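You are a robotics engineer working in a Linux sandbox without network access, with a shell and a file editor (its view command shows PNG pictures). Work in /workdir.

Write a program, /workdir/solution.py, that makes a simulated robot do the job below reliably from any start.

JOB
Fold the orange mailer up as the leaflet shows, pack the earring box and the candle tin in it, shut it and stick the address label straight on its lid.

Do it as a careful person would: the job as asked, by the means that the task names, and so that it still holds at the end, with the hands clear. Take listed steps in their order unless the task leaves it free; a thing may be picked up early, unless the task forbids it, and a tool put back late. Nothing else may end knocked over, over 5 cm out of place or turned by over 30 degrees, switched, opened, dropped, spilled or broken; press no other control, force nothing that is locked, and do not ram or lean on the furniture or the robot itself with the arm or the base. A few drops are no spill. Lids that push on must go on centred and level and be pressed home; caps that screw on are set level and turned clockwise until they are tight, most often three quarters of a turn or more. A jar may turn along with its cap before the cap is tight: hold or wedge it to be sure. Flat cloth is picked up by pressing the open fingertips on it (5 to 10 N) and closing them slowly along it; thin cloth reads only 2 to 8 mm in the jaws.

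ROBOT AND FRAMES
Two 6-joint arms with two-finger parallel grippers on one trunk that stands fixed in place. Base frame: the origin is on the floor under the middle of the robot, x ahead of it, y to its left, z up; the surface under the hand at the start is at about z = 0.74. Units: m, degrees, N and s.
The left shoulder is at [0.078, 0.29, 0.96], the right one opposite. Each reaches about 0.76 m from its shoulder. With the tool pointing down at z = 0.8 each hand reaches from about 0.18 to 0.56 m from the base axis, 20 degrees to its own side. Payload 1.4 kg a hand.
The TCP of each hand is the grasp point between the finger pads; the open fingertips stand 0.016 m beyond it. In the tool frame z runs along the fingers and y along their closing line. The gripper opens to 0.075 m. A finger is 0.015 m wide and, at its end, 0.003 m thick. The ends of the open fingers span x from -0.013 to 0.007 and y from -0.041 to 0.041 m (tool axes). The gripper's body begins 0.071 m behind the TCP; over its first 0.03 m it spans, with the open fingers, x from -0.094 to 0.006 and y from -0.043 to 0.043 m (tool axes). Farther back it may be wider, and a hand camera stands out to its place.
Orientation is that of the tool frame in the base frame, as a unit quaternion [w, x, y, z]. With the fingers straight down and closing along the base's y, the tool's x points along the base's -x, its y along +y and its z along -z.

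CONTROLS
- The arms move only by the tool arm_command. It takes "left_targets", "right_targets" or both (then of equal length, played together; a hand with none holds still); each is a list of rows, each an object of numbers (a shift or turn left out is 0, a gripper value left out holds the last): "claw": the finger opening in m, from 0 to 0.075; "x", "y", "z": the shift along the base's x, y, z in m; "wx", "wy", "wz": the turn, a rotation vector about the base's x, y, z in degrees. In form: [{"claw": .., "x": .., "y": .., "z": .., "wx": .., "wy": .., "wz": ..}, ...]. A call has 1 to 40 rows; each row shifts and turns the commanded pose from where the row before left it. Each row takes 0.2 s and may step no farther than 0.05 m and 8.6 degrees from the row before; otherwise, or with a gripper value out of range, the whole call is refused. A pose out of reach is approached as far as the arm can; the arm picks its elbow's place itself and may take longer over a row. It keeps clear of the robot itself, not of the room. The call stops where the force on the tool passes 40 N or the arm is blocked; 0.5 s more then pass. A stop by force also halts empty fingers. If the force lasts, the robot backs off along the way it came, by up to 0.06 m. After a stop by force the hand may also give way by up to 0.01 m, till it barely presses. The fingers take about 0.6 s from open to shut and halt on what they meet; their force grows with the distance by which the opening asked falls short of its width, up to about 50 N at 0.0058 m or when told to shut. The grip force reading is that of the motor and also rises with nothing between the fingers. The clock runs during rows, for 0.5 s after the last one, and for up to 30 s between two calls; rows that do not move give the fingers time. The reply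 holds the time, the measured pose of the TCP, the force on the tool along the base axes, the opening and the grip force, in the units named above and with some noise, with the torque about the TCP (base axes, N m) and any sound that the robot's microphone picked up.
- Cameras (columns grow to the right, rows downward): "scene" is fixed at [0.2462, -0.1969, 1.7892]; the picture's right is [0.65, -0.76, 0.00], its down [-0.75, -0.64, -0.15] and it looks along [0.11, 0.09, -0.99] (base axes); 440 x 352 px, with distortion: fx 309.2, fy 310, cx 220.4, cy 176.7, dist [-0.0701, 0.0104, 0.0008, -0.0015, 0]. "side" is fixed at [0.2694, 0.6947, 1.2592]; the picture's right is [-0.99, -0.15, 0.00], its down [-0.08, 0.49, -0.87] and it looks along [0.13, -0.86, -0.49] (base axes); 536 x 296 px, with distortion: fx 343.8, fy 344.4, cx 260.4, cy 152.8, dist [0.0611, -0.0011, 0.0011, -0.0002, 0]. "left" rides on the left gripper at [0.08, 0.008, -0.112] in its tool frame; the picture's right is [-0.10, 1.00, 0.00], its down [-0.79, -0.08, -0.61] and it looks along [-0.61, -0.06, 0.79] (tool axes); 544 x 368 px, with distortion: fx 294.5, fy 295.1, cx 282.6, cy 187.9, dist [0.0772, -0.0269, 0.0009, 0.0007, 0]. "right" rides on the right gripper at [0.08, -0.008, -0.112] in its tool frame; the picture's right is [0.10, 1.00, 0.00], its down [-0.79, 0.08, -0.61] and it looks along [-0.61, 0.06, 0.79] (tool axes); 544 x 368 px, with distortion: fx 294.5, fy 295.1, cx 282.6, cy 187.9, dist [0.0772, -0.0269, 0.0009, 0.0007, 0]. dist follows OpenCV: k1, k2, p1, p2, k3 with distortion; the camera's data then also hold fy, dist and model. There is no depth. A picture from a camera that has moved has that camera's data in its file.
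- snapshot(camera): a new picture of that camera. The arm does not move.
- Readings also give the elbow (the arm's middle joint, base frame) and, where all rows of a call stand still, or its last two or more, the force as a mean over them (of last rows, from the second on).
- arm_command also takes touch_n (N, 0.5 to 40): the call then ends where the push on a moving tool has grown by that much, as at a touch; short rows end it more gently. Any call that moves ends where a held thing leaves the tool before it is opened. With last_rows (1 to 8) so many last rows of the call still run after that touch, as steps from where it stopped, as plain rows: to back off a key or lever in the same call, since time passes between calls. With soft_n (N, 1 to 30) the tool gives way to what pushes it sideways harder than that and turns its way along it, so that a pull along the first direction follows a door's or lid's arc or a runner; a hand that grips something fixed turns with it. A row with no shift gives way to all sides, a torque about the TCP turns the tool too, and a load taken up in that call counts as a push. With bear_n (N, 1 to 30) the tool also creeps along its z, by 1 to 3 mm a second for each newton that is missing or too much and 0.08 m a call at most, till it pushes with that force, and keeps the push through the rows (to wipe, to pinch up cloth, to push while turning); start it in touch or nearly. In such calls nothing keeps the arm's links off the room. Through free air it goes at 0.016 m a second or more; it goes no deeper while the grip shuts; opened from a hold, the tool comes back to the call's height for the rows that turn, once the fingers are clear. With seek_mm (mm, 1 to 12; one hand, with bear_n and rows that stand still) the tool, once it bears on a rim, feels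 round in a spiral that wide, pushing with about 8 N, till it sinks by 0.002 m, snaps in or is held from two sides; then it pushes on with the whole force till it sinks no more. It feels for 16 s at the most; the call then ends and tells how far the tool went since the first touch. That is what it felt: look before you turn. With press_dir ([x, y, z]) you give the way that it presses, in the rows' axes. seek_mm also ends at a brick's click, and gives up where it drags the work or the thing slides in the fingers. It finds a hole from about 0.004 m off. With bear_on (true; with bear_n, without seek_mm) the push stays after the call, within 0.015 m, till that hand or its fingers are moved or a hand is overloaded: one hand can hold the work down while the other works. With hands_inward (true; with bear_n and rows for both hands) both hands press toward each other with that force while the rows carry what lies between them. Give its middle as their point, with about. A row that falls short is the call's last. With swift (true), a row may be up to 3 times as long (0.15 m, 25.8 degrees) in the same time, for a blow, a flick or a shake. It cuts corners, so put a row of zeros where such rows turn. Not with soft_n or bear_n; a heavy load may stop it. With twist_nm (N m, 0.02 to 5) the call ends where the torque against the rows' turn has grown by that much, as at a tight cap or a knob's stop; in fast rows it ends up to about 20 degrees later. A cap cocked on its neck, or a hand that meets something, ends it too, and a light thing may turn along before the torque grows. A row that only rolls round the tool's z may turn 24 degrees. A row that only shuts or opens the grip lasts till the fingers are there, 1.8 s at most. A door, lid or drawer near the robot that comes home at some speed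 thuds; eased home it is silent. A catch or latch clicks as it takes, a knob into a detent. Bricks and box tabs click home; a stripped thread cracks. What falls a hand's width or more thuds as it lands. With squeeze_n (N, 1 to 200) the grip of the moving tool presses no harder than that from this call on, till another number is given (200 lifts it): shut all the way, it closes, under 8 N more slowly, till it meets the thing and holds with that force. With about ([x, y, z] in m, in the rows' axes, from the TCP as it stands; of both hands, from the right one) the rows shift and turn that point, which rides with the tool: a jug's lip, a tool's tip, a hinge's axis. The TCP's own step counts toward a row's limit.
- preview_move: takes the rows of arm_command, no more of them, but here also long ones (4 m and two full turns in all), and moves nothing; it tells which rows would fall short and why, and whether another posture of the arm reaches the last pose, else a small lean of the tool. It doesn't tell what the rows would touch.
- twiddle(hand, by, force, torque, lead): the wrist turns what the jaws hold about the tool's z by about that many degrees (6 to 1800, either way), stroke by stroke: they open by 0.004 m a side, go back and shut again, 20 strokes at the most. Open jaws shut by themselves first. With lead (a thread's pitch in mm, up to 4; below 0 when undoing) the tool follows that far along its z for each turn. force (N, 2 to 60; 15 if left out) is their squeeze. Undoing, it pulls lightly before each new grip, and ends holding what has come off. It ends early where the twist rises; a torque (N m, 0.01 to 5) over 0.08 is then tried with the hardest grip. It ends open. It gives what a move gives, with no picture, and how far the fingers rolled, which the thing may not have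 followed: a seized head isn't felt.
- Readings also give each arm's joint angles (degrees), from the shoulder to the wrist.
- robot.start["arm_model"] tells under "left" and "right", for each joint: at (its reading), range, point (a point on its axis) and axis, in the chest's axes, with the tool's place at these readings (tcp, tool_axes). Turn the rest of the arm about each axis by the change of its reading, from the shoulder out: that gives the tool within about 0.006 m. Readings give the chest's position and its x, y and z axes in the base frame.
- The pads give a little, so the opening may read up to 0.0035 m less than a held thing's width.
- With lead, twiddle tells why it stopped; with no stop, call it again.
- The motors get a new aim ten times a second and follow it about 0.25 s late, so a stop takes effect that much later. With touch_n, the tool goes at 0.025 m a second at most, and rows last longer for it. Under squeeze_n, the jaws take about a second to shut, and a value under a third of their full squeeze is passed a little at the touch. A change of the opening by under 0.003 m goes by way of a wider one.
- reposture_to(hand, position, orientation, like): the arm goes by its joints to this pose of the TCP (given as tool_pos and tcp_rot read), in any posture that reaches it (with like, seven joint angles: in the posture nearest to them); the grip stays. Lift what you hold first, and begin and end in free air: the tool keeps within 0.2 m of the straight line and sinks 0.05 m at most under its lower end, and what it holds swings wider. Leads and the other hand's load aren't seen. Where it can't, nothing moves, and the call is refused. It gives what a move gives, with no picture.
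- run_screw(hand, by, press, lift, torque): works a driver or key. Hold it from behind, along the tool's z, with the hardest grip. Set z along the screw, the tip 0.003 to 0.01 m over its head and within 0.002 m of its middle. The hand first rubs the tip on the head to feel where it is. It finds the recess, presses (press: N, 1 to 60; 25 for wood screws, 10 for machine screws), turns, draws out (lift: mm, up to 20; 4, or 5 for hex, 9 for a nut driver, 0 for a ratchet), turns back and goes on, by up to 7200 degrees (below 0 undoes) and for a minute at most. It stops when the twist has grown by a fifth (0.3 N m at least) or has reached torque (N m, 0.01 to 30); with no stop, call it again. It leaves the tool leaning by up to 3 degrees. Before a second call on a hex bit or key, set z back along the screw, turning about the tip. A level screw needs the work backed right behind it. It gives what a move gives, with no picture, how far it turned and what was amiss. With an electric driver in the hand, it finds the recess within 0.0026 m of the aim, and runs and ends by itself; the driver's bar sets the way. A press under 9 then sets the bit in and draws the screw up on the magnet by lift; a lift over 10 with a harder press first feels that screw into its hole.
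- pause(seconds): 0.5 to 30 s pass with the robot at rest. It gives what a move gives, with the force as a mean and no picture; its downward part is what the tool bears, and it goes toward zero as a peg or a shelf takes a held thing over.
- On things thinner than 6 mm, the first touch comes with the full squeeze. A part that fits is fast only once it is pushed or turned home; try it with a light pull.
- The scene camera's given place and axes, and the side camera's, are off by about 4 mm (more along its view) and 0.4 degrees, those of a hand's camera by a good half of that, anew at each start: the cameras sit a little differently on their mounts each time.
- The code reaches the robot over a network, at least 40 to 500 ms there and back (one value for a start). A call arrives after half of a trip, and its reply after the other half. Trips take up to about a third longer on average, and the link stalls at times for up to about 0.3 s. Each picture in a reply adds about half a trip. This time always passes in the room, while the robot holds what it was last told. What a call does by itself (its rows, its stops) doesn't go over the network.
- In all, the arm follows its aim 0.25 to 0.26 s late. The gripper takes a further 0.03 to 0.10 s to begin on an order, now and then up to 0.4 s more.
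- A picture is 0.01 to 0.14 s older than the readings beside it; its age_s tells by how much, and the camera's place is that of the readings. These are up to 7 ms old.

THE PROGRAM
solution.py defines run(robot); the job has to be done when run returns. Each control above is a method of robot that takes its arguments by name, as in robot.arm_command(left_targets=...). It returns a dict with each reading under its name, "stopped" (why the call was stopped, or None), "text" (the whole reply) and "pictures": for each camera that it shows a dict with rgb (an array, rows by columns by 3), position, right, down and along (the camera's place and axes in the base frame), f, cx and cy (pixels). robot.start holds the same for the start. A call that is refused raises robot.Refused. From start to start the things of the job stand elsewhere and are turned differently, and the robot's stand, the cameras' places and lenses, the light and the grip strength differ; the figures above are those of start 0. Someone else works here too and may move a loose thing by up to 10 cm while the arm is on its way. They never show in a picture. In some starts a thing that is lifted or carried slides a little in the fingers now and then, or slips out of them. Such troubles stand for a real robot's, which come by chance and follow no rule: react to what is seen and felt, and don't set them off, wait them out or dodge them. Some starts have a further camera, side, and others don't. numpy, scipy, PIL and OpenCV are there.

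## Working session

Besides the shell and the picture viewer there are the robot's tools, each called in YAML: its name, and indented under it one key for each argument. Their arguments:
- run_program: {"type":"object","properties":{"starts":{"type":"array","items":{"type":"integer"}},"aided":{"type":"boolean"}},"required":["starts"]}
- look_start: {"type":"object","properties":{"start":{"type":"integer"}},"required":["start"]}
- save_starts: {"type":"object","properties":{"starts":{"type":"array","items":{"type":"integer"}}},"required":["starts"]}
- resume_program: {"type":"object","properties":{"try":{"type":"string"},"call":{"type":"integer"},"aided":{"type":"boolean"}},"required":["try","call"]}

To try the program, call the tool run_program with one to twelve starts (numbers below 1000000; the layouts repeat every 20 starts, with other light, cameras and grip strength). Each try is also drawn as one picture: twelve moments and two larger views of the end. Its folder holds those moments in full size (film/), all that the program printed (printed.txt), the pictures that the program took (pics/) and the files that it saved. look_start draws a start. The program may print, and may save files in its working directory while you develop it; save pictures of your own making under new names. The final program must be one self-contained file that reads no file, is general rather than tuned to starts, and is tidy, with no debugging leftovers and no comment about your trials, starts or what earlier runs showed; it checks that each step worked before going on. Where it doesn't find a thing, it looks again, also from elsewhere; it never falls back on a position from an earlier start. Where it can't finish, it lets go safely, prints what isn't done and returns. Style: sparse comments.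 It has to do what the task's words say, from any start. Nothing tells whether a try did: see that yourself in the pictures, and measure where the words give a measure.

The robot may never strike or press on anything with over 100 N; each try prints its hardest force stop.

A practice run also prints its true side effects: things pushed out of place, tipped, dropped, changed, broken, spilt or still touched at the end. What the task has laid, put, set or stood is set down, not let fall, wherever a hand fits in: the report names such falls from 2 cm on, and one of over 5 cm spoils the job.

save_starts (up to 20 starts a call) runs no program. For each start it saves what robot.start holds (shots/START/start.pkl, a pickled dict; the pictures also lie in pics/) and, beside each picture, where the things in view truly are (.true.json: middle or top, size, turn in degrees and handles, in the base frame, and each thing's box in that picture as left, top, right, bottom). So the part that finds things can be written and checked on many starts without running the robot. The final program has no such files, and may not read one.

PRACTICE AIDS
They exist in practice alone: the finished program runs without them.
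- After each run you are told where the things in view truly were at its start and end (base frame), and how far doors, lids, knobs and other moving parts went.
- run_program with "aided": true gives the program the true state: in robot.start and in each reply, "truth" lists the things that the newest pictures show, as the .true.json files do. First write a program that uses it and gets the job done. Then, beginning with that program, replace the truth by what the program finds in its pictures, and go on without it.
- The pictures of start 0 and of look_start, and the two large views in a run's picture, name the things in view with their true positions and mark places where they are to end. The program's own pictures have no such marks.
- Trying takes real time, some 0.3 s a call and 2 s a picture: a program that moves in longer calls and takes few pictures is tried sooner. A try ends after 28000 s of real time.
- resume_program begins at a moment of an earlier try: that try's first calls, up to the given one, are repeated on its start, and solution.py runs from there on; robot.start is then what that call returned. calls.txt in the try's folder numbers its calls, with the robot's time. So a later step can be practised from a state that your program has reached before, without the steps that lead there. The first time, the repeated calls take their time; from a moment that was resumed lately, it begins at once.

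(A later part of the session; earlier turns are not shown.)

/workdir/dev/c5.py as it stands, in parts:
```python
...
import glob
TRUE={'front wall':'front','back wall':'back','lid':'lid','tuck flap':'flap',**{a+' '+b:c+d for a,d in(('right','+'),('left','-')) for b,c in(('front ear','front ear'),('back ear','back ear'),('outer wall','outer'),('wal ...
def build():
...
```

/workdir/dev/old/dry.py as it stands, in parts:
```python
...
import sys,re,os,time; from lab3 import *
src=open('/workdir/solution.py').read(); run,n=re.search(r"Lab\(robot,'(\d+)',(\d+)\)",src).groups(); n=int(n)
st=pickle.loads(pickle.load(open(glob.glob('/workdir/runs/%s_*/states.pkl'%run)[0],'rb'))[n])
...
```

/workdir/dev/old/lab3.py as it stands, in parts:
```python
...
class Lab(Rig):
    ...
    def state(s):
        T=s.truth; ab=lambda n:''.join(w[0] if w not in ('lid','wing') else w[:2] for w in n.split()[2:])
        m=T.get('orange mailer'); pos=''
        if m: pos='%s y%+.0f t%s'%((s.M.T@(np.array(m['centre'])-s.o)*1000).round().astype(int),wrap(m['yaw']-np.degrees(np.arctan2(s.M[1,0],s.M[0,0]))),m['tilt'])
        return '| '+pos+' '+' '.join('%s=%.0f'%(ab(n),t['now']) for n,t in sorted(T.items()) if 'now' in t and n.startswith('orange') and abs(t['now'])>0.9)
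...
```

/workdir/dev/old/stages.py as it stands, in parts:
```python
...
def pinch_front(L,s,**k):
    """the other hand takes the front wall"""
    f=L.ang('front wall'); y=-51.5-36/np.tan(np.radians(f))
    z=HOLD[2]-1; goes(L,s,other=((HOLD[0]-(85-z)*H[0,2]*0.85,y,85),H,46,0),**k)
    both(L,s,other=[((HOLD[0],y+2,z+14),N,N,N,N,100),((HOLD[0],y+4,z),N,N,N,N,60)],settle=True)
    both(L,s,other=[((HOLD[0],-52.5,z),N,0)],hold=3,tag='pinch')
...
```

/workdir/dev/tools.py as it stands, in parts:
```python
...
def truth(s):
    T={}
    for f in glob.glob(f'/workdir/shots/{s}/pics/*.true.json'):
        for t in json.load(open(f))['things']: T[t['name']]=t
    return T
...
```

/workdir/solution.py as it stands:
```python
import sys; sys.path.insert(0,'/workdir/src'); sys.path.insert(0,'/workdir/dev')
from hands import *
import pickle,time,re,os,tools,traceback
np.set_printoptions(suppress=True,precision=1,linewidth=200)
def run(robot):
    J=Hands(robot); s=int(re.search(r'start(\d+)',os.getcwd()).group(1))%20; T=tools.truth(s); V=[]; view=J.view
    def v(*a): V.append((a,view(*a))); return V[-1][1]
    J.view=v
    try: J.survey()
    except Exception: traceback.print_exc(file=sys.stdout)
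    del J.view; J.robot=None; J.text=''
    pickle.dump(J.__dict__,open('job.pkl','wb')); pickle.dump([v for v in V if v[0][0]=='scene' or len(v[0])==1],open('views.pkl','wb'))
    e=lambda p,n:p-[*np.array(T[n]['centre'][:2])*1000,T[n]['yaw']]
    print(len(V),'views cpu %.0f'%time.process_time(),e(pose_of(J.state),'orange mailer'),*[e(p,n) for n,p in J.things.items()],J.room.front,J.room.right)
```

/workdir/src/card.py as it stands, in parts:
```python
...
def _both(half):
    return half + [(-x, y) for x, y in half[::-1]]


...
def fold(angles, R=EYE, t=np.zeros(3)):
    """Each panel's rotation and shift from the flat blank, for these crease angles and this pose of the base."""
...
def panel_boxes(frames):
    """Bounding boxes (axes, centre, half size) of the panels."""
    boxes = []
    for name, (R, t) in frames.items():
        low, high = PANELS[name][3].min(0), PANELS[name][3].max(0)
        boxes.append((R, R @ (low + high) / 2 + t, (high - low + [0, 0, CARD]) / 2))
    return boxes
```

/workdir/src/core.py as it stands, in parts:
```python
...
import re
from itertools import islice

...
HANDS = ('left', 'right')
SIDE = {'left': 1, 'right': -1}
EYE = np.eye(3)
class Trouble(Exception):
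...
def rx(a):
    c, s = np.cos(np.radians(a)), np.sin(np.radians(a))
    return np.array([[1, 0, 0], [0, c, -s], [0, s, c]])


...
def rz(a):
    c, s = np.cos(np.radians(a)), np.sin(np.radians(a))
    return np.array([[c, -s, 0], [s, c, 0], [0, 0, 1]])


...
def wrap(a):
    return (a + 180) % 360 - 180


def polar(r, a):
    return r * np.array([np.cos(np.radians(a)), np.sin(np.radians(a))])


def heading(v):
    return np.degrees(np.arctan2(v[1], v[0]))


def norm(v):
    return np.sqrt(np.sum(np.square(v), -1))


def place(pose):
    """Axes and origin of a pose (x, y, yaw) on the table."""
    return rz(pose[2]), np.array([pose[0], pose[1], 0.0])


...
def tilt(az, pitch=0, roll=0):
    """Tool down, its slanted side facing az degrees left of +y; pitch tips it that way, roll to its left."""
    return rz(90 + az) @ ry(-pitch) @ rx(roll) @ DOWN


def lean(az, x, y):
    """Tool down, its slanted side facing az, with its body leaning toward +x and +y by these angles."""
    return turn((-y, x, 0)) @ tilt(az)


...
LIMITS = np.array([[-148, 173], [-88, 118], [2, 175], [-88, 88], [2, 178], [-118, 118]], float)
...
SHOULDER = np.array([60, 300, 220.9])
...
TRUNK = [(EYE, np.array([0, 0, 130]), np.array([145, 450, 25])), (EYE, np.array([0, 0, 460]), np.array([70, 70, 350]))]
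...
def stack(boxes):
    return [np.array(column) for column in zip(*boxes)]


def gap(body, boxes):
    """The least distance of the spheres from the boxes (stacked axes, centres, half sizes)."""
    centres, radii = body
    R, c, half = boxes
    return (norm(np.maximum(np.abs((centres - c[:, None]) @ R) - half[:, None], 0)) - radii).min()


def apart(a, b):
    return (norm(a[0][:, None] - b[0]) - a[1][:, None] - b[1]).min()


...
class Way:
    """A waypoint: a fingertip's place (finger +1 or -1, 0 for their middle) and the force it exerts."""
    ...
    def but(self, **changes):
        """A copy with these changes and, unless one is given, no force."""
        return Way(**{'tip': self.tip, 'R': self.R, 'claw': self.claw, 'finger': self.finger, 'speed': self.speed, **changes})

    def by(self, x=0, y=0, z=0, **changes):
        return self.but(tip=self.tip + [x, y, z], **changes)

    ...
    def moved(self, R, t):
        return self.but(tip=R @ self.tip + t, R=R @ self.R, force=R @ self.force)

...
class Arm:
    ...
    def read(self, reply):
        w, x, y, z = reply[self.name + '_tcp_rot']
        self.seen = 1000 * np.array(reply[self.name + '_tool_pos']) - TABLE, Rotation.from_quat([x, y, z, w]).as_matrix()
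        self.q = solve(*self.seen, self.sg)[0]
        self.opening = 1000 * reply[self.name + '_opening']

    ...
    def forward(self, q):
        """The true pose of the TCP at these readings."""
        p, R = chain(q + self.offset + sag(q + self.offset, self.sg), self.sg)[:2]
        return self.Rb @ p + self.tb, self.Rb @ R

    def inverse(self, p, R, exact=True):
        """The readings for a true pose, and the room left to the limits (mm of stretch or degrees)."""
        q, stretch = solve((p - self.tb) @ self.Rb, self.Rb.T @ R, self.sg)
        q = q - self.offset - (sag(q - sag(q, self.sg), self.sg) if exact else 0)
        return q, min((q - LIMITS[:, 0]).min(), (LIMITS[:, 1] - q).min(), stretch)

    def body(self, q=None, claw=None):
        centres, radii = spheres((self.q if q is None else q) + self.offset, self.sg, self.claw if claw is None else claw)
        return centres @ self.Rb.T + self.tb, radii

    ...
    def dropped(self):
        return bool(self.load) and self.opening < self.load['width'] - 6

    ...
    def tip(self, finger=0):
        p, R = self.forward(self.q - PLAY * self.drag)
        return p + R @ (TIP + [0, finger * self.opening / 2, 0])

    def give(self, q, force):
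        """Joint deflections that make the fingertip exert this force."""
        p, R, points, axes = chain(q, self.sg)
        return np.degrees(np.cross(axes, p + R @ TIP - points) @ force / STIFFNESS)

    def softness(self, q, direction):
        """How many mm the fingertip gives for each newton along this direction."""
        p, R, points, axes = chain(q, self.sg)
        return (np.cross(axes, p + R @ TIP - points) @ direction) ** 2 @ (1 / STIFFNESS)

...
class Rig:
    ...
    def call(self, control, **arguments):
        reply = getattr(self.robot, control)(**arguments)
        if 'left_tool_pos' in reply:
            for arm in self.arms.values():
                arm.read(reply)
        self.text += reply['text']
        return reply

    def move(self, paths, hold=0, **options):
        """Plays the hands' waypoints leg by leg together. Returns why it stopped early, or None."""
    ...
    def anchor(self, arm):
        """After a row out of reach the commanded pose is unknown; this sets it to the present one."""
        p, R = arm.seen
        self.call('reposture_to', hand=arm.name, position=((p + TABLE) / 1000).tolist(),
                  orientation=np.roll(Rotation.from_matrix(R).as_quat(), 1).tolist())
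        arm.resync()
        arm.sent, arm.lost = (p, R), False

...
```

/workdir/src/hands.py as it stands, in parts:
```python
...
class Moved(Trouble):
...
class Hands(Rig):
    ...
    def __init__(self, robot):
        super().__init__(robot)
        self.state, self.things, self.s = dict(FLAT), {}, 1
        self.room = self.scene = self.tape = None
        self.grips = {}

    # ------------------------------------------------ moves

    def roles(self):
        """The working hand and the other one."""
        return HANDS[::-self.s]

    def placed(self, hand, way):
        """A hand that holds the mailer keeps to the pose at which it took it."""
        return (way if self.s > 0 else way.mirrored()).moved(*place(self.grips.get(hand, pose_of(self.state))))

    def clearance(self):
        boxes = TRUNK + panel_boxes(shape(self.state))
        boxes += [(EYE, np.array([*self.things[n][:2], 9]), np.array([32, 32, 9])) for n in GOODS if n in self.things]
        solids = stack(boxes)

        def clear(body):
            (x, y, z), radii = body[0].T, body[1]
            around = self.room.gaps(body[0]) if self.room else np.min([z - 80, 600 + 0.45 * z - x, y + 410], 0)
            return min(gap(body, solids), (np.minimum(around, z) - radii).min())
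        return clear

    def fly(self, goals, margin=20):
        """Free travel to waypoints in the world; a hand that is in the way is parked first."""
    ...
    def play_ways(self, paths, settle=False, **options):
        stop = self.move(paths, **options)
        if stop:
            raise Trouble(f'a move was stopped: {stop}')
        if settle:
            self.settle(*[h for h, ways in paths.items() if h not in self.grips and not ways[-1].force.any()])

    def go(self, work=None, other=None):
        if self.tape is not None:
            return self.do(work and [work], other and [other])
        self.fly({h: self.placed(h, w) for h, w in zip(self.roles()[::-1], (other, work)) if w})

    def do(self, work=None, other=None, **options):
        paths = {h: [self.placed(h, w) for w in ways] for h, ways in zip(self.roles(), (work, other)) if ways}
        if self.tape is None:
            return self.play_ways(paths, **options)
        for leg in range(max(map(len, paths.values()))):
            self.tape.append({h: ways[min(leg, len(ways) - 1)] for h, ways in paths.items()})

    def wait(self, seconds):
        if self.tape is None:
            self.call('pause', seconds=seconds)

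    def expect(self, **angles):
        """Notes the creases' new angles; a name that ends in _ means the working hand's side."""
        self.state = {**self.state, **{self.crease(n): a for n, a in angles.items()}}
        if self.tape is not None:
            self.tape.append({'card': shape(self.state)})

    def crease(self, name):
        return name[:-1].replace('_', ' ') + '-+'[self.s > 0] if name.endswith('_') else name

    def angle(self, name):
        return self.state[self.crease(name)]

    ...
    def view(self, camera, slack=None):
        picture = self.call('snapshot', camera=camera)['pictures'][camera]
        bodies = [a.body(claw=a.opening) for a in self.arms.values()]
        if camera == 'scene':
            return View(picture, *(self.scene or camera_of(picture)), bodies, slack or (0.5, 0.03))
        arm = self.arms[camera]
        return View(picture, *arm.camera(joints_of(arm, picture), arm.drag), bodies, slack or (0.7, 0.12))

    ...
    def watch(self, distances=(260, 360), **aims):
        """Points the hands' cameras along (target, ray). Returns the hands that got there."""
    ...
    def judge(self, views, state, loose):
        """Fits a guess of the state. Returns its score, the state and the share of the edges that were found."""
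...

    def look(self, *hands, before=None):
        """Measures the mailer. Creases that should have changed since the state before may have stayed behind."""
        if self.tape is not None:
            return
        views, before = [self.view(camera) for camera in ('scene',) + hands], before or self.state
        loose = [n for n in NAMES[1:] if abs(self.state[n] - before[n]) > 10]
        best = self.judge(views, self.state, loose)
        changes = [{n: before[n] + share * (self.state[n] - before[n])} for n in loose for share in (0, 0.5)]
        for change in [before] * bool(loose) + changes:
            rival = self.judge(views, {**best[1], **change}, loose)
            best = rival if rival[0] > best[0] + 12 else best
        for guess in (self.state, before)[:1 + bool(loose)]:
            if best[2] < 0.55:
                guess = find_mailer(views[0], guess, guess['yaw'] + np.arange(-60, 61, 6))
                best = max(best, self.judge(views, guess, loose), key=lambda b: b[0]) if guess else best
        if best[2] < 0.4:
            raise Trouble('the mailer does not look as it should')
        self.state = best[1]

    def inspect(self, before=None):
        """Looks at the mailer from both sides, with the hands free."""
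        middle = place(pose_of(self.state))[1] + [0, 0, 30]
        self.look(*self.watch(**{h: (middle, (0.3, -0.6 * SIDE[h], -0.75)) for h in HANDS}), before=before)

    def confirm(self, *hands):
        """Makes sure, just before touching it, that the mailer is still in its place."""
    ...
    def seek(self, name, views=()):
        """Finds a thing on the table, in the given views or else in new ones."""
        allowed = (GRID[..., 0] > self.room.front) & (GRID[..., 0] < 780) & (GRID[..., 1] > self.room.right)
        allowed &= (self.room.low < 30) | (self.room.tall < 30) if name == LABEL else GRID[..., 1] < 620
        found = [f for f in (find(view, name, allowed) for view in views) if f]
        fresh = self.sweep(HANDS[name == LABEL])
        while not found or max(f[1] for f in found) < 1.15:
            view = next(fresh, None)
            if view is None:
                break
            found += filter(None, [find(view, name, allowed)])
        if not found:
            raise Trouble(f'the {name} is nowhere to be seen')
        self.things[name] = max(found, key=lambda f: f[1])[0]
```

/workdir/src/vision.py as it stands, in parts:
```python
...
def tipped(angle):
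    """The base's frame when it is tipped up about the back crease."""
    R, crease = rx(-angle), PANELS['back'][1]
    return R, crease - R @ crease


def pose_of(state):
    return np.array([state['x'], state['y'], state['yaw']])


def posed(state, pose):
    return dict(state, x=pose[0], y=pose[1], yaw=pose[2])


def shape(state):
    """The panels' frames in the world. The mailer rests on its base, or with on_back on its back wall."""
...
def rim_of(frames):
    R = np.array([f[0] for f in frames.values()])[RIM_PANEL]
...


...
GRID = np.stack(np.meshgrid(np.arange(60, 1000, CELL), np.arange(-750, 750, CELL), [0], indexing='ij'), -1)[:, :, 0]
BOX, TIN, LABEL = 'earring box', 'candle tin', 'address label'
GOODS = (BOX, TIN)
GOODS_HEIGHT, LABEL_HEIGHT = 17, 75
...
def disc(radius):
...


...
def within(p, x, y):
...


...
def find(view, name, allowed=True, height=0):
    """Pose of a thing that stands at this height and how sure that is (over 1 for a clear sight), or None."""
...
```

```bash
cd /workdir; cat runs/015_*/solution.py | head -24; cut -c1-200 runs/015_*/printed.txt | head -12; grep -l -i "drag\|spin" runs/*/solution.py; python - <<'E'
import sys; sys.path.insert(0,'/workdir/dev')
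import tools,numpy as np
for s in range(20):
    T=tools.truth(s); f=lambda n:(*(np.array(T[n]['centre'][:2])*1000).round().astype(int).tolist(),T[n]['yaw']) if n in T else None
    print(s,f('orange mailer'),f('earring box'),f('candle tin'),f('address label'),[ (n,f(n)) for n in T if not n.startswith(('orange','earring','candle','address','label'))])
E
```

```text
import sys; sys.path.insert(0,'/workdir/dev')
from lab3 import *
def run(robot):
    L=Lab(robot); L.setup(0.376,-0.01,-97,OFF17)
    def pin(h,m,t,z,F=0,v=0.15):
        c=np.array([0.376,-0.01])*(1-t)+np.array([0.385,-0.06])*t
        p=np.r_[c,TABLE+z]+rz(-97*(1-t))@np.r_[m,0]/1000
        d=p[:2]-[0.06,SIDE[h]*0.3]
        return Way(p,tilt(np.degrees(np.arctan2(d[1],d[0]))-90,np.clip((np.hypot(*d)-0.36)*170,10,40)),0.002,0,(0,0,-F),v)
    P={'left':(-60,150),'right':(85,-80)}
    try:
        L.move({h:[pin(h,P[h],0,0.1),pin(h,P[h],0,0.015)] for h in HANDS}); L.settle(*HANDS)
        L.move({h:[pin(h,P[h],0,0.003,0,0.03),pin(h,P[h],0,0.003,7,0.03)]+[pin(h,P[h],t,0.003,7,0.08) for t in np.linspace(0.1,1,10)] for h in HANDS})
        for h in HANDS: print(h,L.arms[h].force,(L.arms[h].tip()-pin(h,P[h],1,0.003).tip)*1000)
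        L.move({h:[pin(h,P[h],1,0.003,0,0.05),pin(h,P[h],1,0.06)] for h in HANDS})
        L.setup(0.385,-0.06,0); L.track('side')
        A=tilt(-120,20,-20)
        for roll,F,v in ((0,8,60),(-5,8,60),(0,14,60),(5,14,150),(-5,14,150)):
            B=tilt(-90,0,-roll)
            L.mv(left=[((-20,40,40),A,2,0,N,150),((-20,40,15),)],right=[((35,-122,40),B,40,-1,N,150),((35,-122,12),)],settle='right')
            L.mv(left=[((-20,40,3),N,N,N,N,30),(N,N,N,N,(0,0,-18))],right=[((35,-122,0),N,N,N,N,30),(N,N,N,N,(0,0,-2))])
            L.mv(right=[((35,-108,0),N,N,N,(0,0,-2)),(N,N,N,N,(0,F,-1))],hold=1,tag='push')
            L.mv(right=[((35,-106,15),N,N,N,(0,F,0),v),((35,-92,35),N,N,N,(0,3,0),v)],hold=1,tag='lift')
            T=L.see('right')
left [3.  0.8 3.7] [22.34397961  5.22765211  0.70556548]
right [-4.  -1.9  8.6] [-43.80788375 -13.08187276  -5.0661044 ]
   7 SEE [-18.  16.   2.] yaw -27 tilt 0 
11  l cmd [-20  40  15] at [-17.5  41.5  13.3] F [0 0 1] op 2.0
11  r cmd [  35 -122   12] at [  35.8 -122.6   12.4] F [-1 -1  1] op 40.0
12  l cmd [-20  40   3] at [-19.8  43.1   5.1] F [-2  1 21] op 1.6
12  r cmd [  35 -122    0] at [  34.9 -124.    -1.4] F [1 1 6] op 40.0
13 push r cmd [  35 -108    0] at [ 46.9 -68.8   3. ] F [ 0  0 -1] op 40.0
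14 lift r cmd [ 35 -92  35] at [ 41.1 -75.5  37.6] F [ 1  0 -1] op 40.0
   15 SEE [0. 0. 2.] yaw +0 tilt 0 
16  l cmd [-20  40  20] at [-18.9  43.   16.3] F [-1  1 -1] op 2.1
16  r cmd [  35 -122   40] at [  37.1 -120.6   38.6] F [ 1  2 -1] op 40.0
runs/038_start17/solution.py
runs/039_start17/solution.py
runs/053_start1/solution.py
runs/053_start11/solution.py
runs/053_start16/solution.py
runs/053_start17/solution.py
runs/053_start7/solution.py
runs/053_start9/solution.py
0 (478, -7, -167.0) (396, 225, 75.0) (500, 194, -84.0) (456, -447, -67.0) []
1 (514, 15, 38.0) (492, 439, -172.0) (510, 315, 132.0) (574, -257, -78.0) []
2 (384, 85, -102.0) (327, 313, -176.0) (391, 391, 168.0) (556, -298, -92.0) []
3 (395, -127, 54.0) (526, 298, 3.0) (352, 142, -50.0) (501, -370, -57.0) []
4 (487, -67, -65.0) (509, 159, -143.0) (500, 270, -48.0) (563, -369, -68.0) []
5 (326, -79, -56.0) (432, 186, 62.0) (411, 350, 77.0) (332, -368, -114.0) []
6 (348, 20, -101.0) (346, 303, 72.0) (461, 278, 61.0) (534, -235, -52.0) [('chimney', (359, 605, -90.0)), ('roof bat', (417, 575, -90.0)), ('gravestone', (359, 670, -90.0)), ('grooved corner post', (475, 549, -90.0))]
7 (339, -36, -99.0) (455, 224, 114.0) (361, 219, 85.0) (435, -358, -76.0) [('gravestone', (359, 520, -90.0)), ('dead tree', (417, 510, -90.0)), ('chimney', (359, 405, -90.0)), ('roof bat', (417, 425, -90.0)), ('grooved corner post', (475, 399, -90.0)), ('post holder', (417, 465, -90.0))]
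8 (375, -60, -86.0) (475, 165, 147.0) (529, 257, 33.0) (500, -362, -108.0) [('chimney', (409, 505, -90.0)), ('roof bat', (467, 475, -90.0)), ('gravestone', (409, 570, -90.0))]
9 (498, -190, 43.0) (601, 150, -114.0) (680, 36, 120.0) (633, -391, -123.0) [('chimney', (509, 455, -90.0)), ('gravestone', (509, 520, -90.0))]
10 (466, 25, 129.0) (421, 339, -159.0) (525, 221, -77.0) (562, -357, -62.0) []
11 (372, 114, -136.0) (343, 383, 75.0) (485, 355, 147.0) (455, -201, -94.0) []
12 (407, -6, -42.0) (275, 220, 23.0) (358, 330, 79.0) (485, -417, -69.0) []
13 (394, 19, -64.0) (353, 428, -166.0) (437, 301, -103.0) (590, -266, -105.0) []
14 (407, 51, -81.0) (326, 330, -99.0) (434, 349, 16.0) (583, -211, -74.0) []
15 (467, 162, 137.0) (267, 236, -10.0) (346, 429, 27.0) (414, -314, -91.0) []
16 (362, 62, 117.0) (428, 333, -140.0) (497, 241, -52.0) (298, -234, -129.0) []
17 (376, -10, -97.0) (351, 301, -130.0) (451, 268, -139.0) (388, -325, -88.0) []
18 (509, 44, -155.0) (462, 196, -129.0) (495, 286, -175.0) (524, -390, -97.0) [('chimney', (459, 505, -90.0)), ('gravestone', (459, 570, -90.0)), ('roof bat', (517, 475, -90.0)), ('dead tree', (517, 560, -90.0)), ('post holder', (517, 515, -90.0))]
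19 (467, 64, 93.0) (345, 287, -114.0) (440, 401, -119.0) (467, -214, -97.0) []
```

```bash
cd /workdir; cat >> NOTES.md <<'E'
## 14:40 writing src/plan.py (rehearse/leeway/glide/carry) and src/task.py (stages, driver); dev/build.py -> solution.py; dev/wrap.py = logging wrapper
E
cat > src/plan.py <<'E'
from hands import *

# ---------------------------------------------------------------- making room for a step

AMPLE, ENOUGH = 30, 14
POSES = np.array(list(product(range(300, 541, 20), range(-220, 221, 20), range(-40, 41, 10))), float)
DETOURS = np.array(list(product(range(-120, 121, 15), range(-120, 121, 15), [0])), float)
PINS = [(x, y, 3) for x, y in [(0, 235), (0, 150), (0, 60)] + _both([(60, -85), (170, 0), (85, 0), (60, 80), (85, 165)])]
WIDTH = {BOX: 40, TIN: 47}
LINKS = 11


class Planner(Hands):
    """Rehearses a step without moving, finds where the mailer has to stand for it, and takes it there."""

    def rehearse(self, s, *stages):
        """The moments of these stages in the mailer's frame (waypoints, edges, panels), and the state they leave."""
        kept = self.state, self.s, self.grips
        self.state, self.s, self.grips, moments = posed(self.state, (0, 0, 0)), s, {}, []
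        for stage in stages:
            self.tape, ways = [{'card': shape(self.state)}], {}
            stage()
            for entry in self.tape:
                if 'card' in entry:
                    panels = stack(panel_boxes(entry['card']))
                    moments.append(({}, rim_of(entry['card'])[0][::5], panels))
                else:
                    ways = {**ways, **entry}
                    moments.append((ways, None, panels))
        outcome, self.tape = posed(self.state, pose_of(kept[0])), None
        self.state, self.s, self.grips = kept
        return moments, outcome

    def margins(self, moment, R, t):
        """How far the moment stays from each limit with the mailer in this place."""
        ways, rim, panels = moment
        if not ways:
            points = rim @ R.T + t
            yield min(self.room.gaps(points).min(), points[:, 0].min() - 140, t[0] - self.room.front - 20)
        bodies = []
        for hand, way in ways.items():
            arm = self.arms[hand]
            q, room = arm.inverse(R @ way.p + t, R @ way.R, False)
            yield 2 * room
            if way.force.any():
                pushed = q + arm.give(q, R @ way.force)
                yield 2 * min((pushed - LIMITS[:, 0]).min(), (LIMITS[:, 1] - pushed).min())
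            if way.force[2] < -2:
                yield 2 * ((R @ way.tip + t)[0] - self.room.front)
            centres, radii = arm.body(q, way.claw)
            links = centres[-LINKS:], radii[-LINKS:]
            yield min(self.room.gaps(centres, radii).min(), gap((centres, radii), TRUNK_BOXES) + 8, (links[0][:, 2] - links[1]).min())
            yield gap(((links[0] - t) @ R, links[1]), panels) + 8
            bodies.append(((centres, radii), links))
        if len(bodies) == 2:
            (a, a_links), (b, b_links) = bodies
            yield min(apart(a, b_links), apart(b, a_links), apart(a, b) + AMPLE)

    def leeway(self, moments, pose, floor=-np.inf):
        """The least margin of all moments; the search ends once it is down to the floor."""
        R, t, least = *place(pose), AMPLE
        for k, moment in enumerate(moments):
            for margin in self.margins(moment, R, t):
                least = min(least, margin)
                if least <= floor:
                    moments.insert(0, moments.pop(k))
                    return least
        return least

    def best_pose(self, moments, yaw):
        here, poses = pose_of(self.state), POSES + [0, 0, yaw]
        costs = 0.015 * norm(poses[:, :2] - here[:2]) + 0.03 * np.abs(wrap(poses[:, 2] - here[2])) + 0.06 * np.abs(POSES[:, 2])
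        best = -60, here
        for k in np.argsort(costs):
            if AMPLE - costs[k] > best[0]:
                score = self.leeway(moments, poses[k], best[0] + costs[k]) - costs[k]
                best = (score, poses[k]) if score > best[0] + 1e-6 else best
        return best

    def arrange(self, stages, plans):
        """Picks one of the plans (side, usual yaw) and clears the way for the stages."""
        tapes = [self.rehearse(s, *stages)[0] for s, _ in plans]
        choice, target = None, None
        for stroke in range(7):
            here = pose_of(self.state)
            now = [self.leeway(moments, here) for moments in tapes]
            if max(now) >= ENOUGH or stroke == 6 or not self.handles(here):
                break
            if choice is None:
                found = [self.best_pose(moments, yaw) for moments, (_, yaw) in zip(tapes, plans)]
                choice = np.argmax([score for score, _ in found])
                target = found[choice][1]
            if max(now) >= 0.7 * self.leeway(tapes[choice], target) - 1 - stroke:
                break
            path = self.glide(target)
            self.make_room([(tapes[choice], target)] + [(self.rehearse(1, self.expect)[0], pose) for pose in path])
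            self.shove(path)
        if max(now) < -4:
            raise Trouble('the mailer cannot be brought within reach')
        self.make_room([(tapes[np.argmax(now)], here)])
        self.s = plans[np.argmax(now)][0]

    def glide(self, target):
        """A smooth chain of poses to the target that keeps the mailer off the things around it."""
        here, rim = pose_of(self.state), rim_of(shape(posed(self.state, (0, 0, 0))))[0][::7]
        change = np.r_[target[:2] - here[:2], wrap(target[2] - here[2])]
        count = int(max(norm(change[:2]) / 25, abs(change[2]) / 8)) + 1
        costs, paths = np.zeros(1), here[None, None]
        for k in range(1, count + 1):
            poses = here + change * k / count + (DETOURS if k < count else np.zeros((1, 3)))
            points = rim @ rz(poses[0, 2]).T + poses[:, None] * [1, 1, 0]
            gaps = np.min([self.room.gaps(points.reshape(-1, 3)).reshape(len(poses), -1).min(1),
                           points[..., 0].min(1) - 130, poses[:, 0] - self.room.front - 30], 0)
            total = costs[:, None] + norm(paths[:, -1, None, :2] - poses[:, :2]) ** 2 + 30 * np.maximum(25 - gaps, 0) ** 2
            costs, paths = total.min(0), np.concatenate([paths[total.argmin(0)], poses[:, None]], 1)
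        return paths[0]

    # ------------------------------------------------ moving the mailer

    def take_front(self, x=-44, pitch=24):
        """The other hand pinches the front wall. Returns its waypoint."""
        hand, slope = self.roles()[1], 1 / np.tan(np.radians(self.state['front']))
        hold = Way((x, -52, 30 if self.packed else 19), tilt(90 * np.sign(x), pitch), 0, speed=60)
        self.go(other=hold.back(68, claw=46).by(y=-36 * slope))
        self.confirm()
        self.do(other=[hold.by(y=-33 * slope, z=14, claw=46, speed=100), hold.by(y=-30 * slope, claw=46)], settle=True)
        self.grips[hand] = pose_of(self.state)
        self.do(other=[hold], hold=3)
        self.pinched(hand, 'front wall')
        self.expect(front=89)
        return hold

    def leave_front(self, hold):
        self.do(other=[hold, hold.by(y=-5, claw=38)], hold=2)
        self.do(other=[hold.back(72, claw=38, speed=120).by(y=-8)])
        self.grips = {}
        self.expect(front=88 if max(self.state['top+'], self.state['top-']) > 60 else 68)

    def take_flat(self, right, left):
        """Both hands press a closed fingertip on the blank."""
        self.go(right.by(z=50), left.by(z=50))
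        self.confirm()
        self.do([right.by(z=10)], [left.by(z=10)])
        self.do(*[[pin.but(speed=30), pin.but(force=(0, 0, -5), speed=40)] for pin in (right, left)])

    def handles(self, pose):
        """The ways to get hold of the mailer: side, merit and the stage that does it."""
        if self.state['on_back'] or self.state['lid'] > 40:
            return []
        if self.state['front'] > 40:
            return [(s, 0, partial(self.take_front, x, pitch)) for s in (1, -1) for x in (-44, 44) for pitch in (8, 24, 36)]

        def pin(hand, spot):
            reach = (place(pose)[0] @ spot + place(pose)[1] - SHOULDER * [1, SIDE[hand], 1])[:2]
            return Way(spot, tilt(heading(reach) - 90 - pose[2], np.clip(0.17 * (norm(reach) - 360), 10, 40)), 2)

        return [(1, min(norm(np.subtract(a, b)), 260) / 20, partial(self.take_flat, pin('right', a), pin('left', b)))
                for a in PINS for b in PINS if norm(np.subtract(a, b)) > 160]

    def shove(self, path):
        """Moves the mailer as far along the path as one hold allows."""
        best = 1, -np.inf, None
        for s, merit, take in self.handles(path[len(path) // 2]):
            moments = self.rehearse(s, take)[0]
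            holding = [m for m in moments if m[0]][-1:]
            least, count = self.leeway([m for m in moments if m[0]], path[0], 2), 1
            while least > 2 and count < len(path) and (margin := self.leeway(holding, path[count], 2)) > 2:
                least, count = min(least, margin), count + 1
            if (count, merit + least) > best[:2] and count > 1:
                best = count, merit + least, (s, take, holding[0][0])
        if not best[2]:
            raise Trouble('the mailer cannot be got hold of')
        self.s, take, ways = best[2]
        hold, path = take(), path[:best[0]]
        paths = {hand: [way.moved(*place(pose)).but(speed=70) for pose in path] for hand, way in ways.items()}
        for hand, row in paths.items():
            for a, b in zip(row, row[1:]):
                b.force = ways[hand].force - 0.5 * ways[hand].force[2] * (b.tip - a.tip) / max(norm(b.tip - a.tip), 5)
        self.play_ways({hand: row[1:] for hand, row in paths.items()})
        self.state = posed(self.state, path[-1])
        if hold:
            self.grips = {self.roles()[1]: path[-1]}
            self.leave_front(hold)
        else:
            self.play_ways({hand: [row[-1].but(speed=40), row[-1].by(z=50, speed=150)] for hand, row in paths.items()})
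        self.inspect()

    # ------------------------------------------------ moving the goods

    def swept(self, uses):
        """Places (x, y, radius) that the card and the hands pass low over the table."""
        places = []
        for moments, pose in uses:
            R, t = place(pose)
            for ways, rim, _ in moments:
                bodies = [self.arms[h].body(self.arms[h].inverse(R @ w.p + t, R @ w.R, False)[0], w.claw) for h, w in ways.items()]
                for centres, radii in bodies or [(rim @ R.T + t, np.zeros(len(rim)))]:
                    places.append(np.c_[centres[:, :2], radii][centres[:, 2] - radii < 35])
        return np.vstack(places)

    def make_room(self, uses):
        """Sets aside those goods that lie where the mailer or the hands will pass."""
        places = self.swept(uses)
        for name in GOODS:
            if name in self.things and (norm(places[:, :2] - self.things[name][:2]) - places[:, 2]).min() < 48:
                self.set_aside(name, places)

    def ease(self, hand, way, name):
        """The margin of a grip on one of the goods and of the approach to it."""
        arm, clear, least = self.arms[hand], self.clearance(name), AMPLE
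        for w in (way, way.back(80)):
            q, room = arm.inverse(w.p, w.R, False)
            least = min(least, 2 * room, clear(arm.body(q, w.claw)) if room > 0 else 0)
        return least

    def grips_on(self, name, pitches):
        """The grips on one of the goods, the easiest first: margin, hand, waypoint."""
        x, y, yaw = self.things[name]
        options = []
        for hand, pitch, az in product(HANDS, pitches, range(-180, 180, 15) if name == TIN else (yaw - 90, yaw + 90)):
            way = Way((x, y, 4), tilt(az, pitch), WIDTH[name] + 25)
            twist = abs(wrap(az + 90 - heading((way.tip - SHOULDER * [1, SIDE[hand], 1]))))
            options.append((self.ease(hand, way, name) - 0.04 * twist - 0.1 * abs(pitch - 20) + 3 * SIDE[hand], hand, way))
        return sorted(options, key=lambda option: -option[0])

    def pick(self, name, hand, way):
        """Takes hold of one of the goods, after a last look from just above it."""
        arm, known = self.arms[hand], self.things[name]
        self.fly({hand: way.back(80)})
        self.wait(0.5)
        found = find(self.view(hand), name, norm(GRID[..., :2] - known[:2]) < 25)
        spin = wrap(2 * (found[0][2] - known[2])) / 2 if found and name == BOX else 0
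        if not found or found[1] < 0.8 or norm(found[0][:2] - known[:2]) > 20 or abs(spin) > 15:
            raise Moved(f'the {name} is not where it was')
        way = way.but(tip=(*found[0][:2], 4), R=rz(spin) @ way.R)
        self.play_ways({hand: [way.back(28, speed=120)]}, settle=True)
        self.play_ways({hand: [way.but(speed=45)]})
        self.play_ways({hand: [way.but(claw=0)]}, hold=5, squeeze_n=20)
        if abs(arm.opening + 1 - WIDTH[name]) > 5:
            raise Trouble(f'the {name} is not between the fingers')
        arm.load = dict(ahead=8, radius=30, width=arm.opening)
        del self.things[name]
        self.play_ways({hand: [way.by(z=38, claw=0, speed=100)]})

    def put(self, name, hand, way):
        """Sets down what the hand carries at this waypoint."""
        arm = self.arms[hand]
        self.play_ways({hand: [way.by(z=20, claw=0, speed=120)]}, settle=True)
        if arm.dropped():
            raise Trouble(f'the {name} has slipped out')
        self.play_ways({hand: [way.but(claw=0, force=(0, 0, -2), speed=35)]})
        way, arm.load = way.but(claw=arm.opening + 9), None
        self.play_ways({hand: [way]}, hold=3)
        self.play_ways({hand: [way.by(z=25, speed=80), way.back(40, speed=120).by(z=55)]}, squeeze_n=200)

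    def spot_for(self, name, hand, way, places):
        """A waypoint at which the hand can leave one of the goods clear of these places and easy to take again."""
        taken = np.vstack([places, self.swept([(self.rehearse(1, self.expect)[0], pose_of(self.state))])]
                          + [(*self.things[n][:2], 45) for n in GOODS if n != name and n in self.things])
        cells = GRID[::6, ::6][cv2.erode(self.room.bare.astype(np.uint8), disc(15))[::6, ::6] > 0]
        cells = cells[(cells[:, 0] > self.room.front + 45) & (norm(cells[:, :2] - SHOULDER[:2] * [1, SIDE[hand]]) < 620)]
        gaps = (norm(cells[:, None, :2] - taken[:, :2]) - taken[:, 2]).min(1)
        for cell in cells[np.argsort(norm(cells - [430, 400, 0]) - 6 * np.minimum(gaps, 85) + 1e4 * (gaps < 52))[:(gaps >= 52).sum()]]:
            az = heading(cell - SHOULDER * [1, SIDE[hand], 1]) - 90
            there = way.but(tip=cell + [0, 0, 4], R=rz(az - heading(way.R[:, 1]) + heading(tilt(0)[:, 1])) @ way.R)
            if min(self.ease(hand, w, name) for w in (there, there.but(R=tilt(az, 25)))) > 12:
                return there, np.r_[cell[:2], az + 90]
        return None

    def set_aside(self, name, places):
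        for _ in range(4):
            try:
                for margin, hand, way in self.grips_on(name, (10, 25, 40, 52))[:8]:
                    if margin > -6 and (spot := self.spot_for(name, hand, way, places)):
                        break
                else:
                    return
                self.pick(name, hand, way)
                self.fly({hand: spot[0].by(z=38, claw=0)}, 12)
                self.put(name, hand, spot[0])
                self.things[name] = spot[1]
                return
            except Trouble as trouble:
                self.recover(trouble)
                self.seek(name)
        raise Trouble(f'the {name} could not be set aside')
E
cat > src/task.py <<'E'
from plan import *

# ---------------------------------------------------------------- the job

SIDEWAYS, FACING = ((1, 0), (-1, 180)), -90
LABEL_X = 12


def flat(dip, camera):
    """Tool pointing along +y and dipped, closing in the upright plane, its camera to the left (+1) or right."""
    z, x = np.r_[0, polar(1, -dip)], np.array([-camera, 0, 0.0])
    return np.c_[x, np.cross(z, x), z]


class Job(Planner):

    # ------------------------------------------------ back and front walls

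    def press_down(self, pin, force):
        self.do(other=[pin.but(speed=30), pin.but(force=force, speed=60)])

    def lift_base(self):
        """Tips the base up about the back crease while the other hand holds the back wall down."""
        def arc(angle, radius, roll, claw, along=0, across=0, speed=150):
            y, z = polar(radius, angle)
            force = polar(along, -angle) + polar(across * min(1, angle / 15), 90 - angle)
            return Way((30, 51.5 - y, z), tilt(-90, 0, roll), claw, -1, (0, *force), speed)

        pin, edge = Way((-20, 98, 3), tilt(-90, 0, -48), 2), arc(0, 172, 6, 72)
        under = arc(2, 178, 33, 62)
        lying = self.state['back'] < 5
        self.go(edge.by(z=50) if lying else under.by(z=70), pin.by(z=45))
        self.confirm()
        self.do([edge.by(z=9) if lying else under.by(z=20)], [pin.by(z=10)], settle=True)
        self.press_down(pin, (0, -4, -27))
        if lying:
            # the fingertip carries the edge up by friction, far enough to leave a gap under it
            self.do([edge.but(speed=30), edge.but(force=(0, 0, -3), speed=30), edge.by(y=13, force=(0, 0, -3), speed=40),
                     edge.by(y=13, force=(0, 4, -3), speed=60)])
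            self.do([arc(0.5, 159, 6, 72, 5, 2.5, 40)] + [arc(a, 159, 6 - a / 6, 72, 12, 2.5, 60) for a in (2, 5, 10, 15, 20, 28, 36)])
            self.do([arc(33, 159, 3, 72), arc(28, 188, 6, 72), arc(11, 188, 33, 62)])
        self.do([under.but(speed=100), arc(4, 138, 33, 62, 4, 2, 60)])
        self.do([arc(a, 139, 33, 48, np.interp(a, (15, 60), (3, 0)), 2.7, 100) for a in range(15, 120, 13)])
        self.expect(on_back=True, back=119)
        self.do([arc(a, 139, 33, 48) for a in (105, 90, 75, 60, 50)] + [arc(50, 139, 33, 48).back(65)])
        self.do(other=[pin.but(speed=100), pin.by(y=40, z=55)])
        self.expect(back=57)

    def crease_back(self):
        """Bends the back crease as far as it goes and keeps it there, so that it stays nearly square."""
        def arc(angle, push=0, speed=150):
            y, z = polar(135, angle)
            return Way((20, 51.5 - y, z + 5), tilt(-90, 0, 40), 2, 0, (0, *polar(push, 90 - angle)), speed)

        pin, start = Way((0, 245, 3), tilt(-90, 0, -25), 2), self.state['back']
        self.go(arc(start - 16).back(70), pin.by(z=45))
        self.confirm()
        self.do([arc(start - 16)], [pin.by(z=10)])
        self.press_down(pin, (0, 0, -15))
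        self.do([arc(a, 2) for a in np.linspace(start, 142, 6)] + [arc(150, 2.5, 80)])
        self.wait(30)
        self.do([arc(a, 0, 200) for a in np.linspace(140, 64, 6)] + [arc(64).back(70)])
        self.do(other=[pin.but(speed=100), pin.by(y=15, z=60)])
        self.expect(back=82)

    def fold_front(self):
        """Pinches the raised front wall and rolls it over while laying the base back on the table."""
        def grip(tip, bend, claw=0, depth=16, force=(0, 0), speed=70):
            R, t = fold({'front': bend}, *tipped(tip))['front']
            return Way(R @ (32, -51.5 - depth, 1.5) + t, R @ rz(-18) @ tilt(-90, 0, 90), claw, 0, (0, *force), speed)

        start = self.state['back'], self.state['front']
        self.go(grip(*start, 40, 85))
        self.confirm()
        self.do([grip(*start, 40, speed=80)], settle=True)
        self.do([grip(*start)], hold=3)
        self.pinched(self.roles()[0], 'front wall')
        self.do([grip(70, 2)] + [grip(a, b, force=polar(3.6, -90 - a) + polar(4 * (a > 20), -a)) for a, b in ((55, 7), (35, 33), (15, 73))]
                + [grip(0, 106, force=(0, -6.6))])
        self.expect(on_back=False, back=71, front=60)
        self.wait(5)
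        self.do([grip(0, 70, force=(0, -1), speed=100)])
        self.do([grip(0, 70, 50)], hold=3)
        self.do([grip(0, 70, 50, 95, speed=120)])

    # ------------------------------------------------ ears and side walls

    def hold_front(self, pitch=24):
        hold = self.take_front(-44, pitch)
        self.do(other=[hold.but(force=(0, 0, -14))])
        self.look(self.roles()[0])
        return hold

    def fold_ears(self):
        """Pushes one side's two ears well past square, so that they spring back to it."""
        def back(e, push=0):
            x, y = polar(35, -e) + polar(7, 90 - e)
            R = lean(*[np.interp(e, (-15, 45, 90, 125, 155), v)
                       for v in ((0, -20, -40, -55, -60), (42, 42, 35, 30, 25), (0, -15, -20, -25, -30))])
            return Way((80 + x, 51.5 + y, 14), R, 2, 0, (*polar(push, -90 - e), 0), 80)

        def front(e, push=0):
            x, y = polar(35, e) + polar(7, e - 90)
            return Way((80 + x, -51.5 + y, 14), lean(-60, 30, np.interp(e, (0, 90, 155), (-15, -5, 0))), 2, 0,
                       (*polar(push, 90 + e), 0), 80)

        hold, sweep = self.hold_front(), (10, 45, 70, 90, 110, 125, 140, 155)
        self.go(back(-15).but(tip=(152, 80, 34)))
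        self.do([back(-15).but(tip=(135, 74, 16), speed=100), back(-15)], settle=True)
        self.do([back(e, 3.2) for e in sweep])
        self.wait(3)
        self.do([back(120), back(80), back(55), back(55).but(tip=(140, 0, 37), speed=150)]
                + [front(-15).but(tip=tip, speed=150) for tip in ((155, -75, 37), (125, -75, 16))] + [front(-15)])
        self.do([front(e, 3.2) for e in sweep])
        self.wait(3)
        self.do([front(120), front(80), front(55), front(55).but(tip=(145, -15, 37), speed=150), front(55).but(tip=(160, -15, 70), speed=150)])
        self.expect(back_ear_=88, front_ear_=90, back=min(self.state['back'], 66))
        self.leave_front(hold)

    def roll_side(self):
        """Raises a side flap, rolls it over the ears and draws the inner wall down into its slot."""
        def chord(angle, length, along, across):
            (x, z), (fx, fz) = polar(length, angle), polar(-along, angle) + polar(across, angle + 90)
            return Way((83.2 + x, -30, z - 10), tilt(0, 0, 24), 2, 1, (fx, 0, fz), 50)

        def push(wall, curl, force, claw, pitch=30, roll=15, y=-5, speed=60):
            R, t = fold({'outer+': wall, 'top+': curl / 2, 'inner+': curl / 2})['inner+']
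            return Way(R @ (188, y, -1.5) + t + (0, 0, 2), tilt(0, pitch, roll), claw, 1, force * R[:, 2], speed)

        def astride(x, z, roll, claw, force=(0, 0, 0), speed=50):
            return Way((x, -5, z), tilt(0, 30, roll), claw, 0, force, speed)

        hold, aside = self.hold_front(), Way((215, -5, 52), tilt(0, 0, 40), 2, 1)
        if self.angle('outer_') < 15:
            edge = Way((216, -30, 5), tilt(0, 0, 24), 2, 1, speed=60)
            self.go(edge.by(z=28))
            self.do([edge.by(z=9), edge], [hold.but(speed=100), hold.by(z=27)])
            self.do([edge.by(x=-12, z=-1, force=(-3, 0, 0), speed=50)])
            self.do([chord(10, 120, 4, 1), chord(14, 119, 4.5, 1.5)], [hold, hold.but(force=(0, 0, -14))])
            self.do([chord(25, 118, 4, 2), chord(38, 117, 3, 2.4), push(50, 20, 2.5, 2, 15, 22, -20), push(70, 20, 2.5, 2)])
            self.do([push(50, 10, 0, 2, 15, 22, speed=150), push(25, 0, 0, 2, 0, 30, speed=150), aside])
            self.expect(outer_=38, top_=3, inner_=3)
        else:
            self.go(aside)
        if self.state['back'] < 84:
            # the back wall has to stand upright, or its ear props the wall's top
            lid = aside.but(finger=0)
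            self.do([lid.but(tip=tip) for tip in ((205, 90, 82), (160, 125, 92))]
                    + [lid.but(tip=tip, speed=100) for tip in ((108, 118, 92), (108, 75, 102))]
                    + [lid.but(tip=(108, 56, 102), force=(0, -1, 0), speed=60)])
            self.wait(2)
            self.do([lid.but(tip=(108, 80, 102), speed=60), lid.but(tip=(165, 85, 97)), lid.but(tip=(215, 70, 72)), aside])
            self.expect(back=81)
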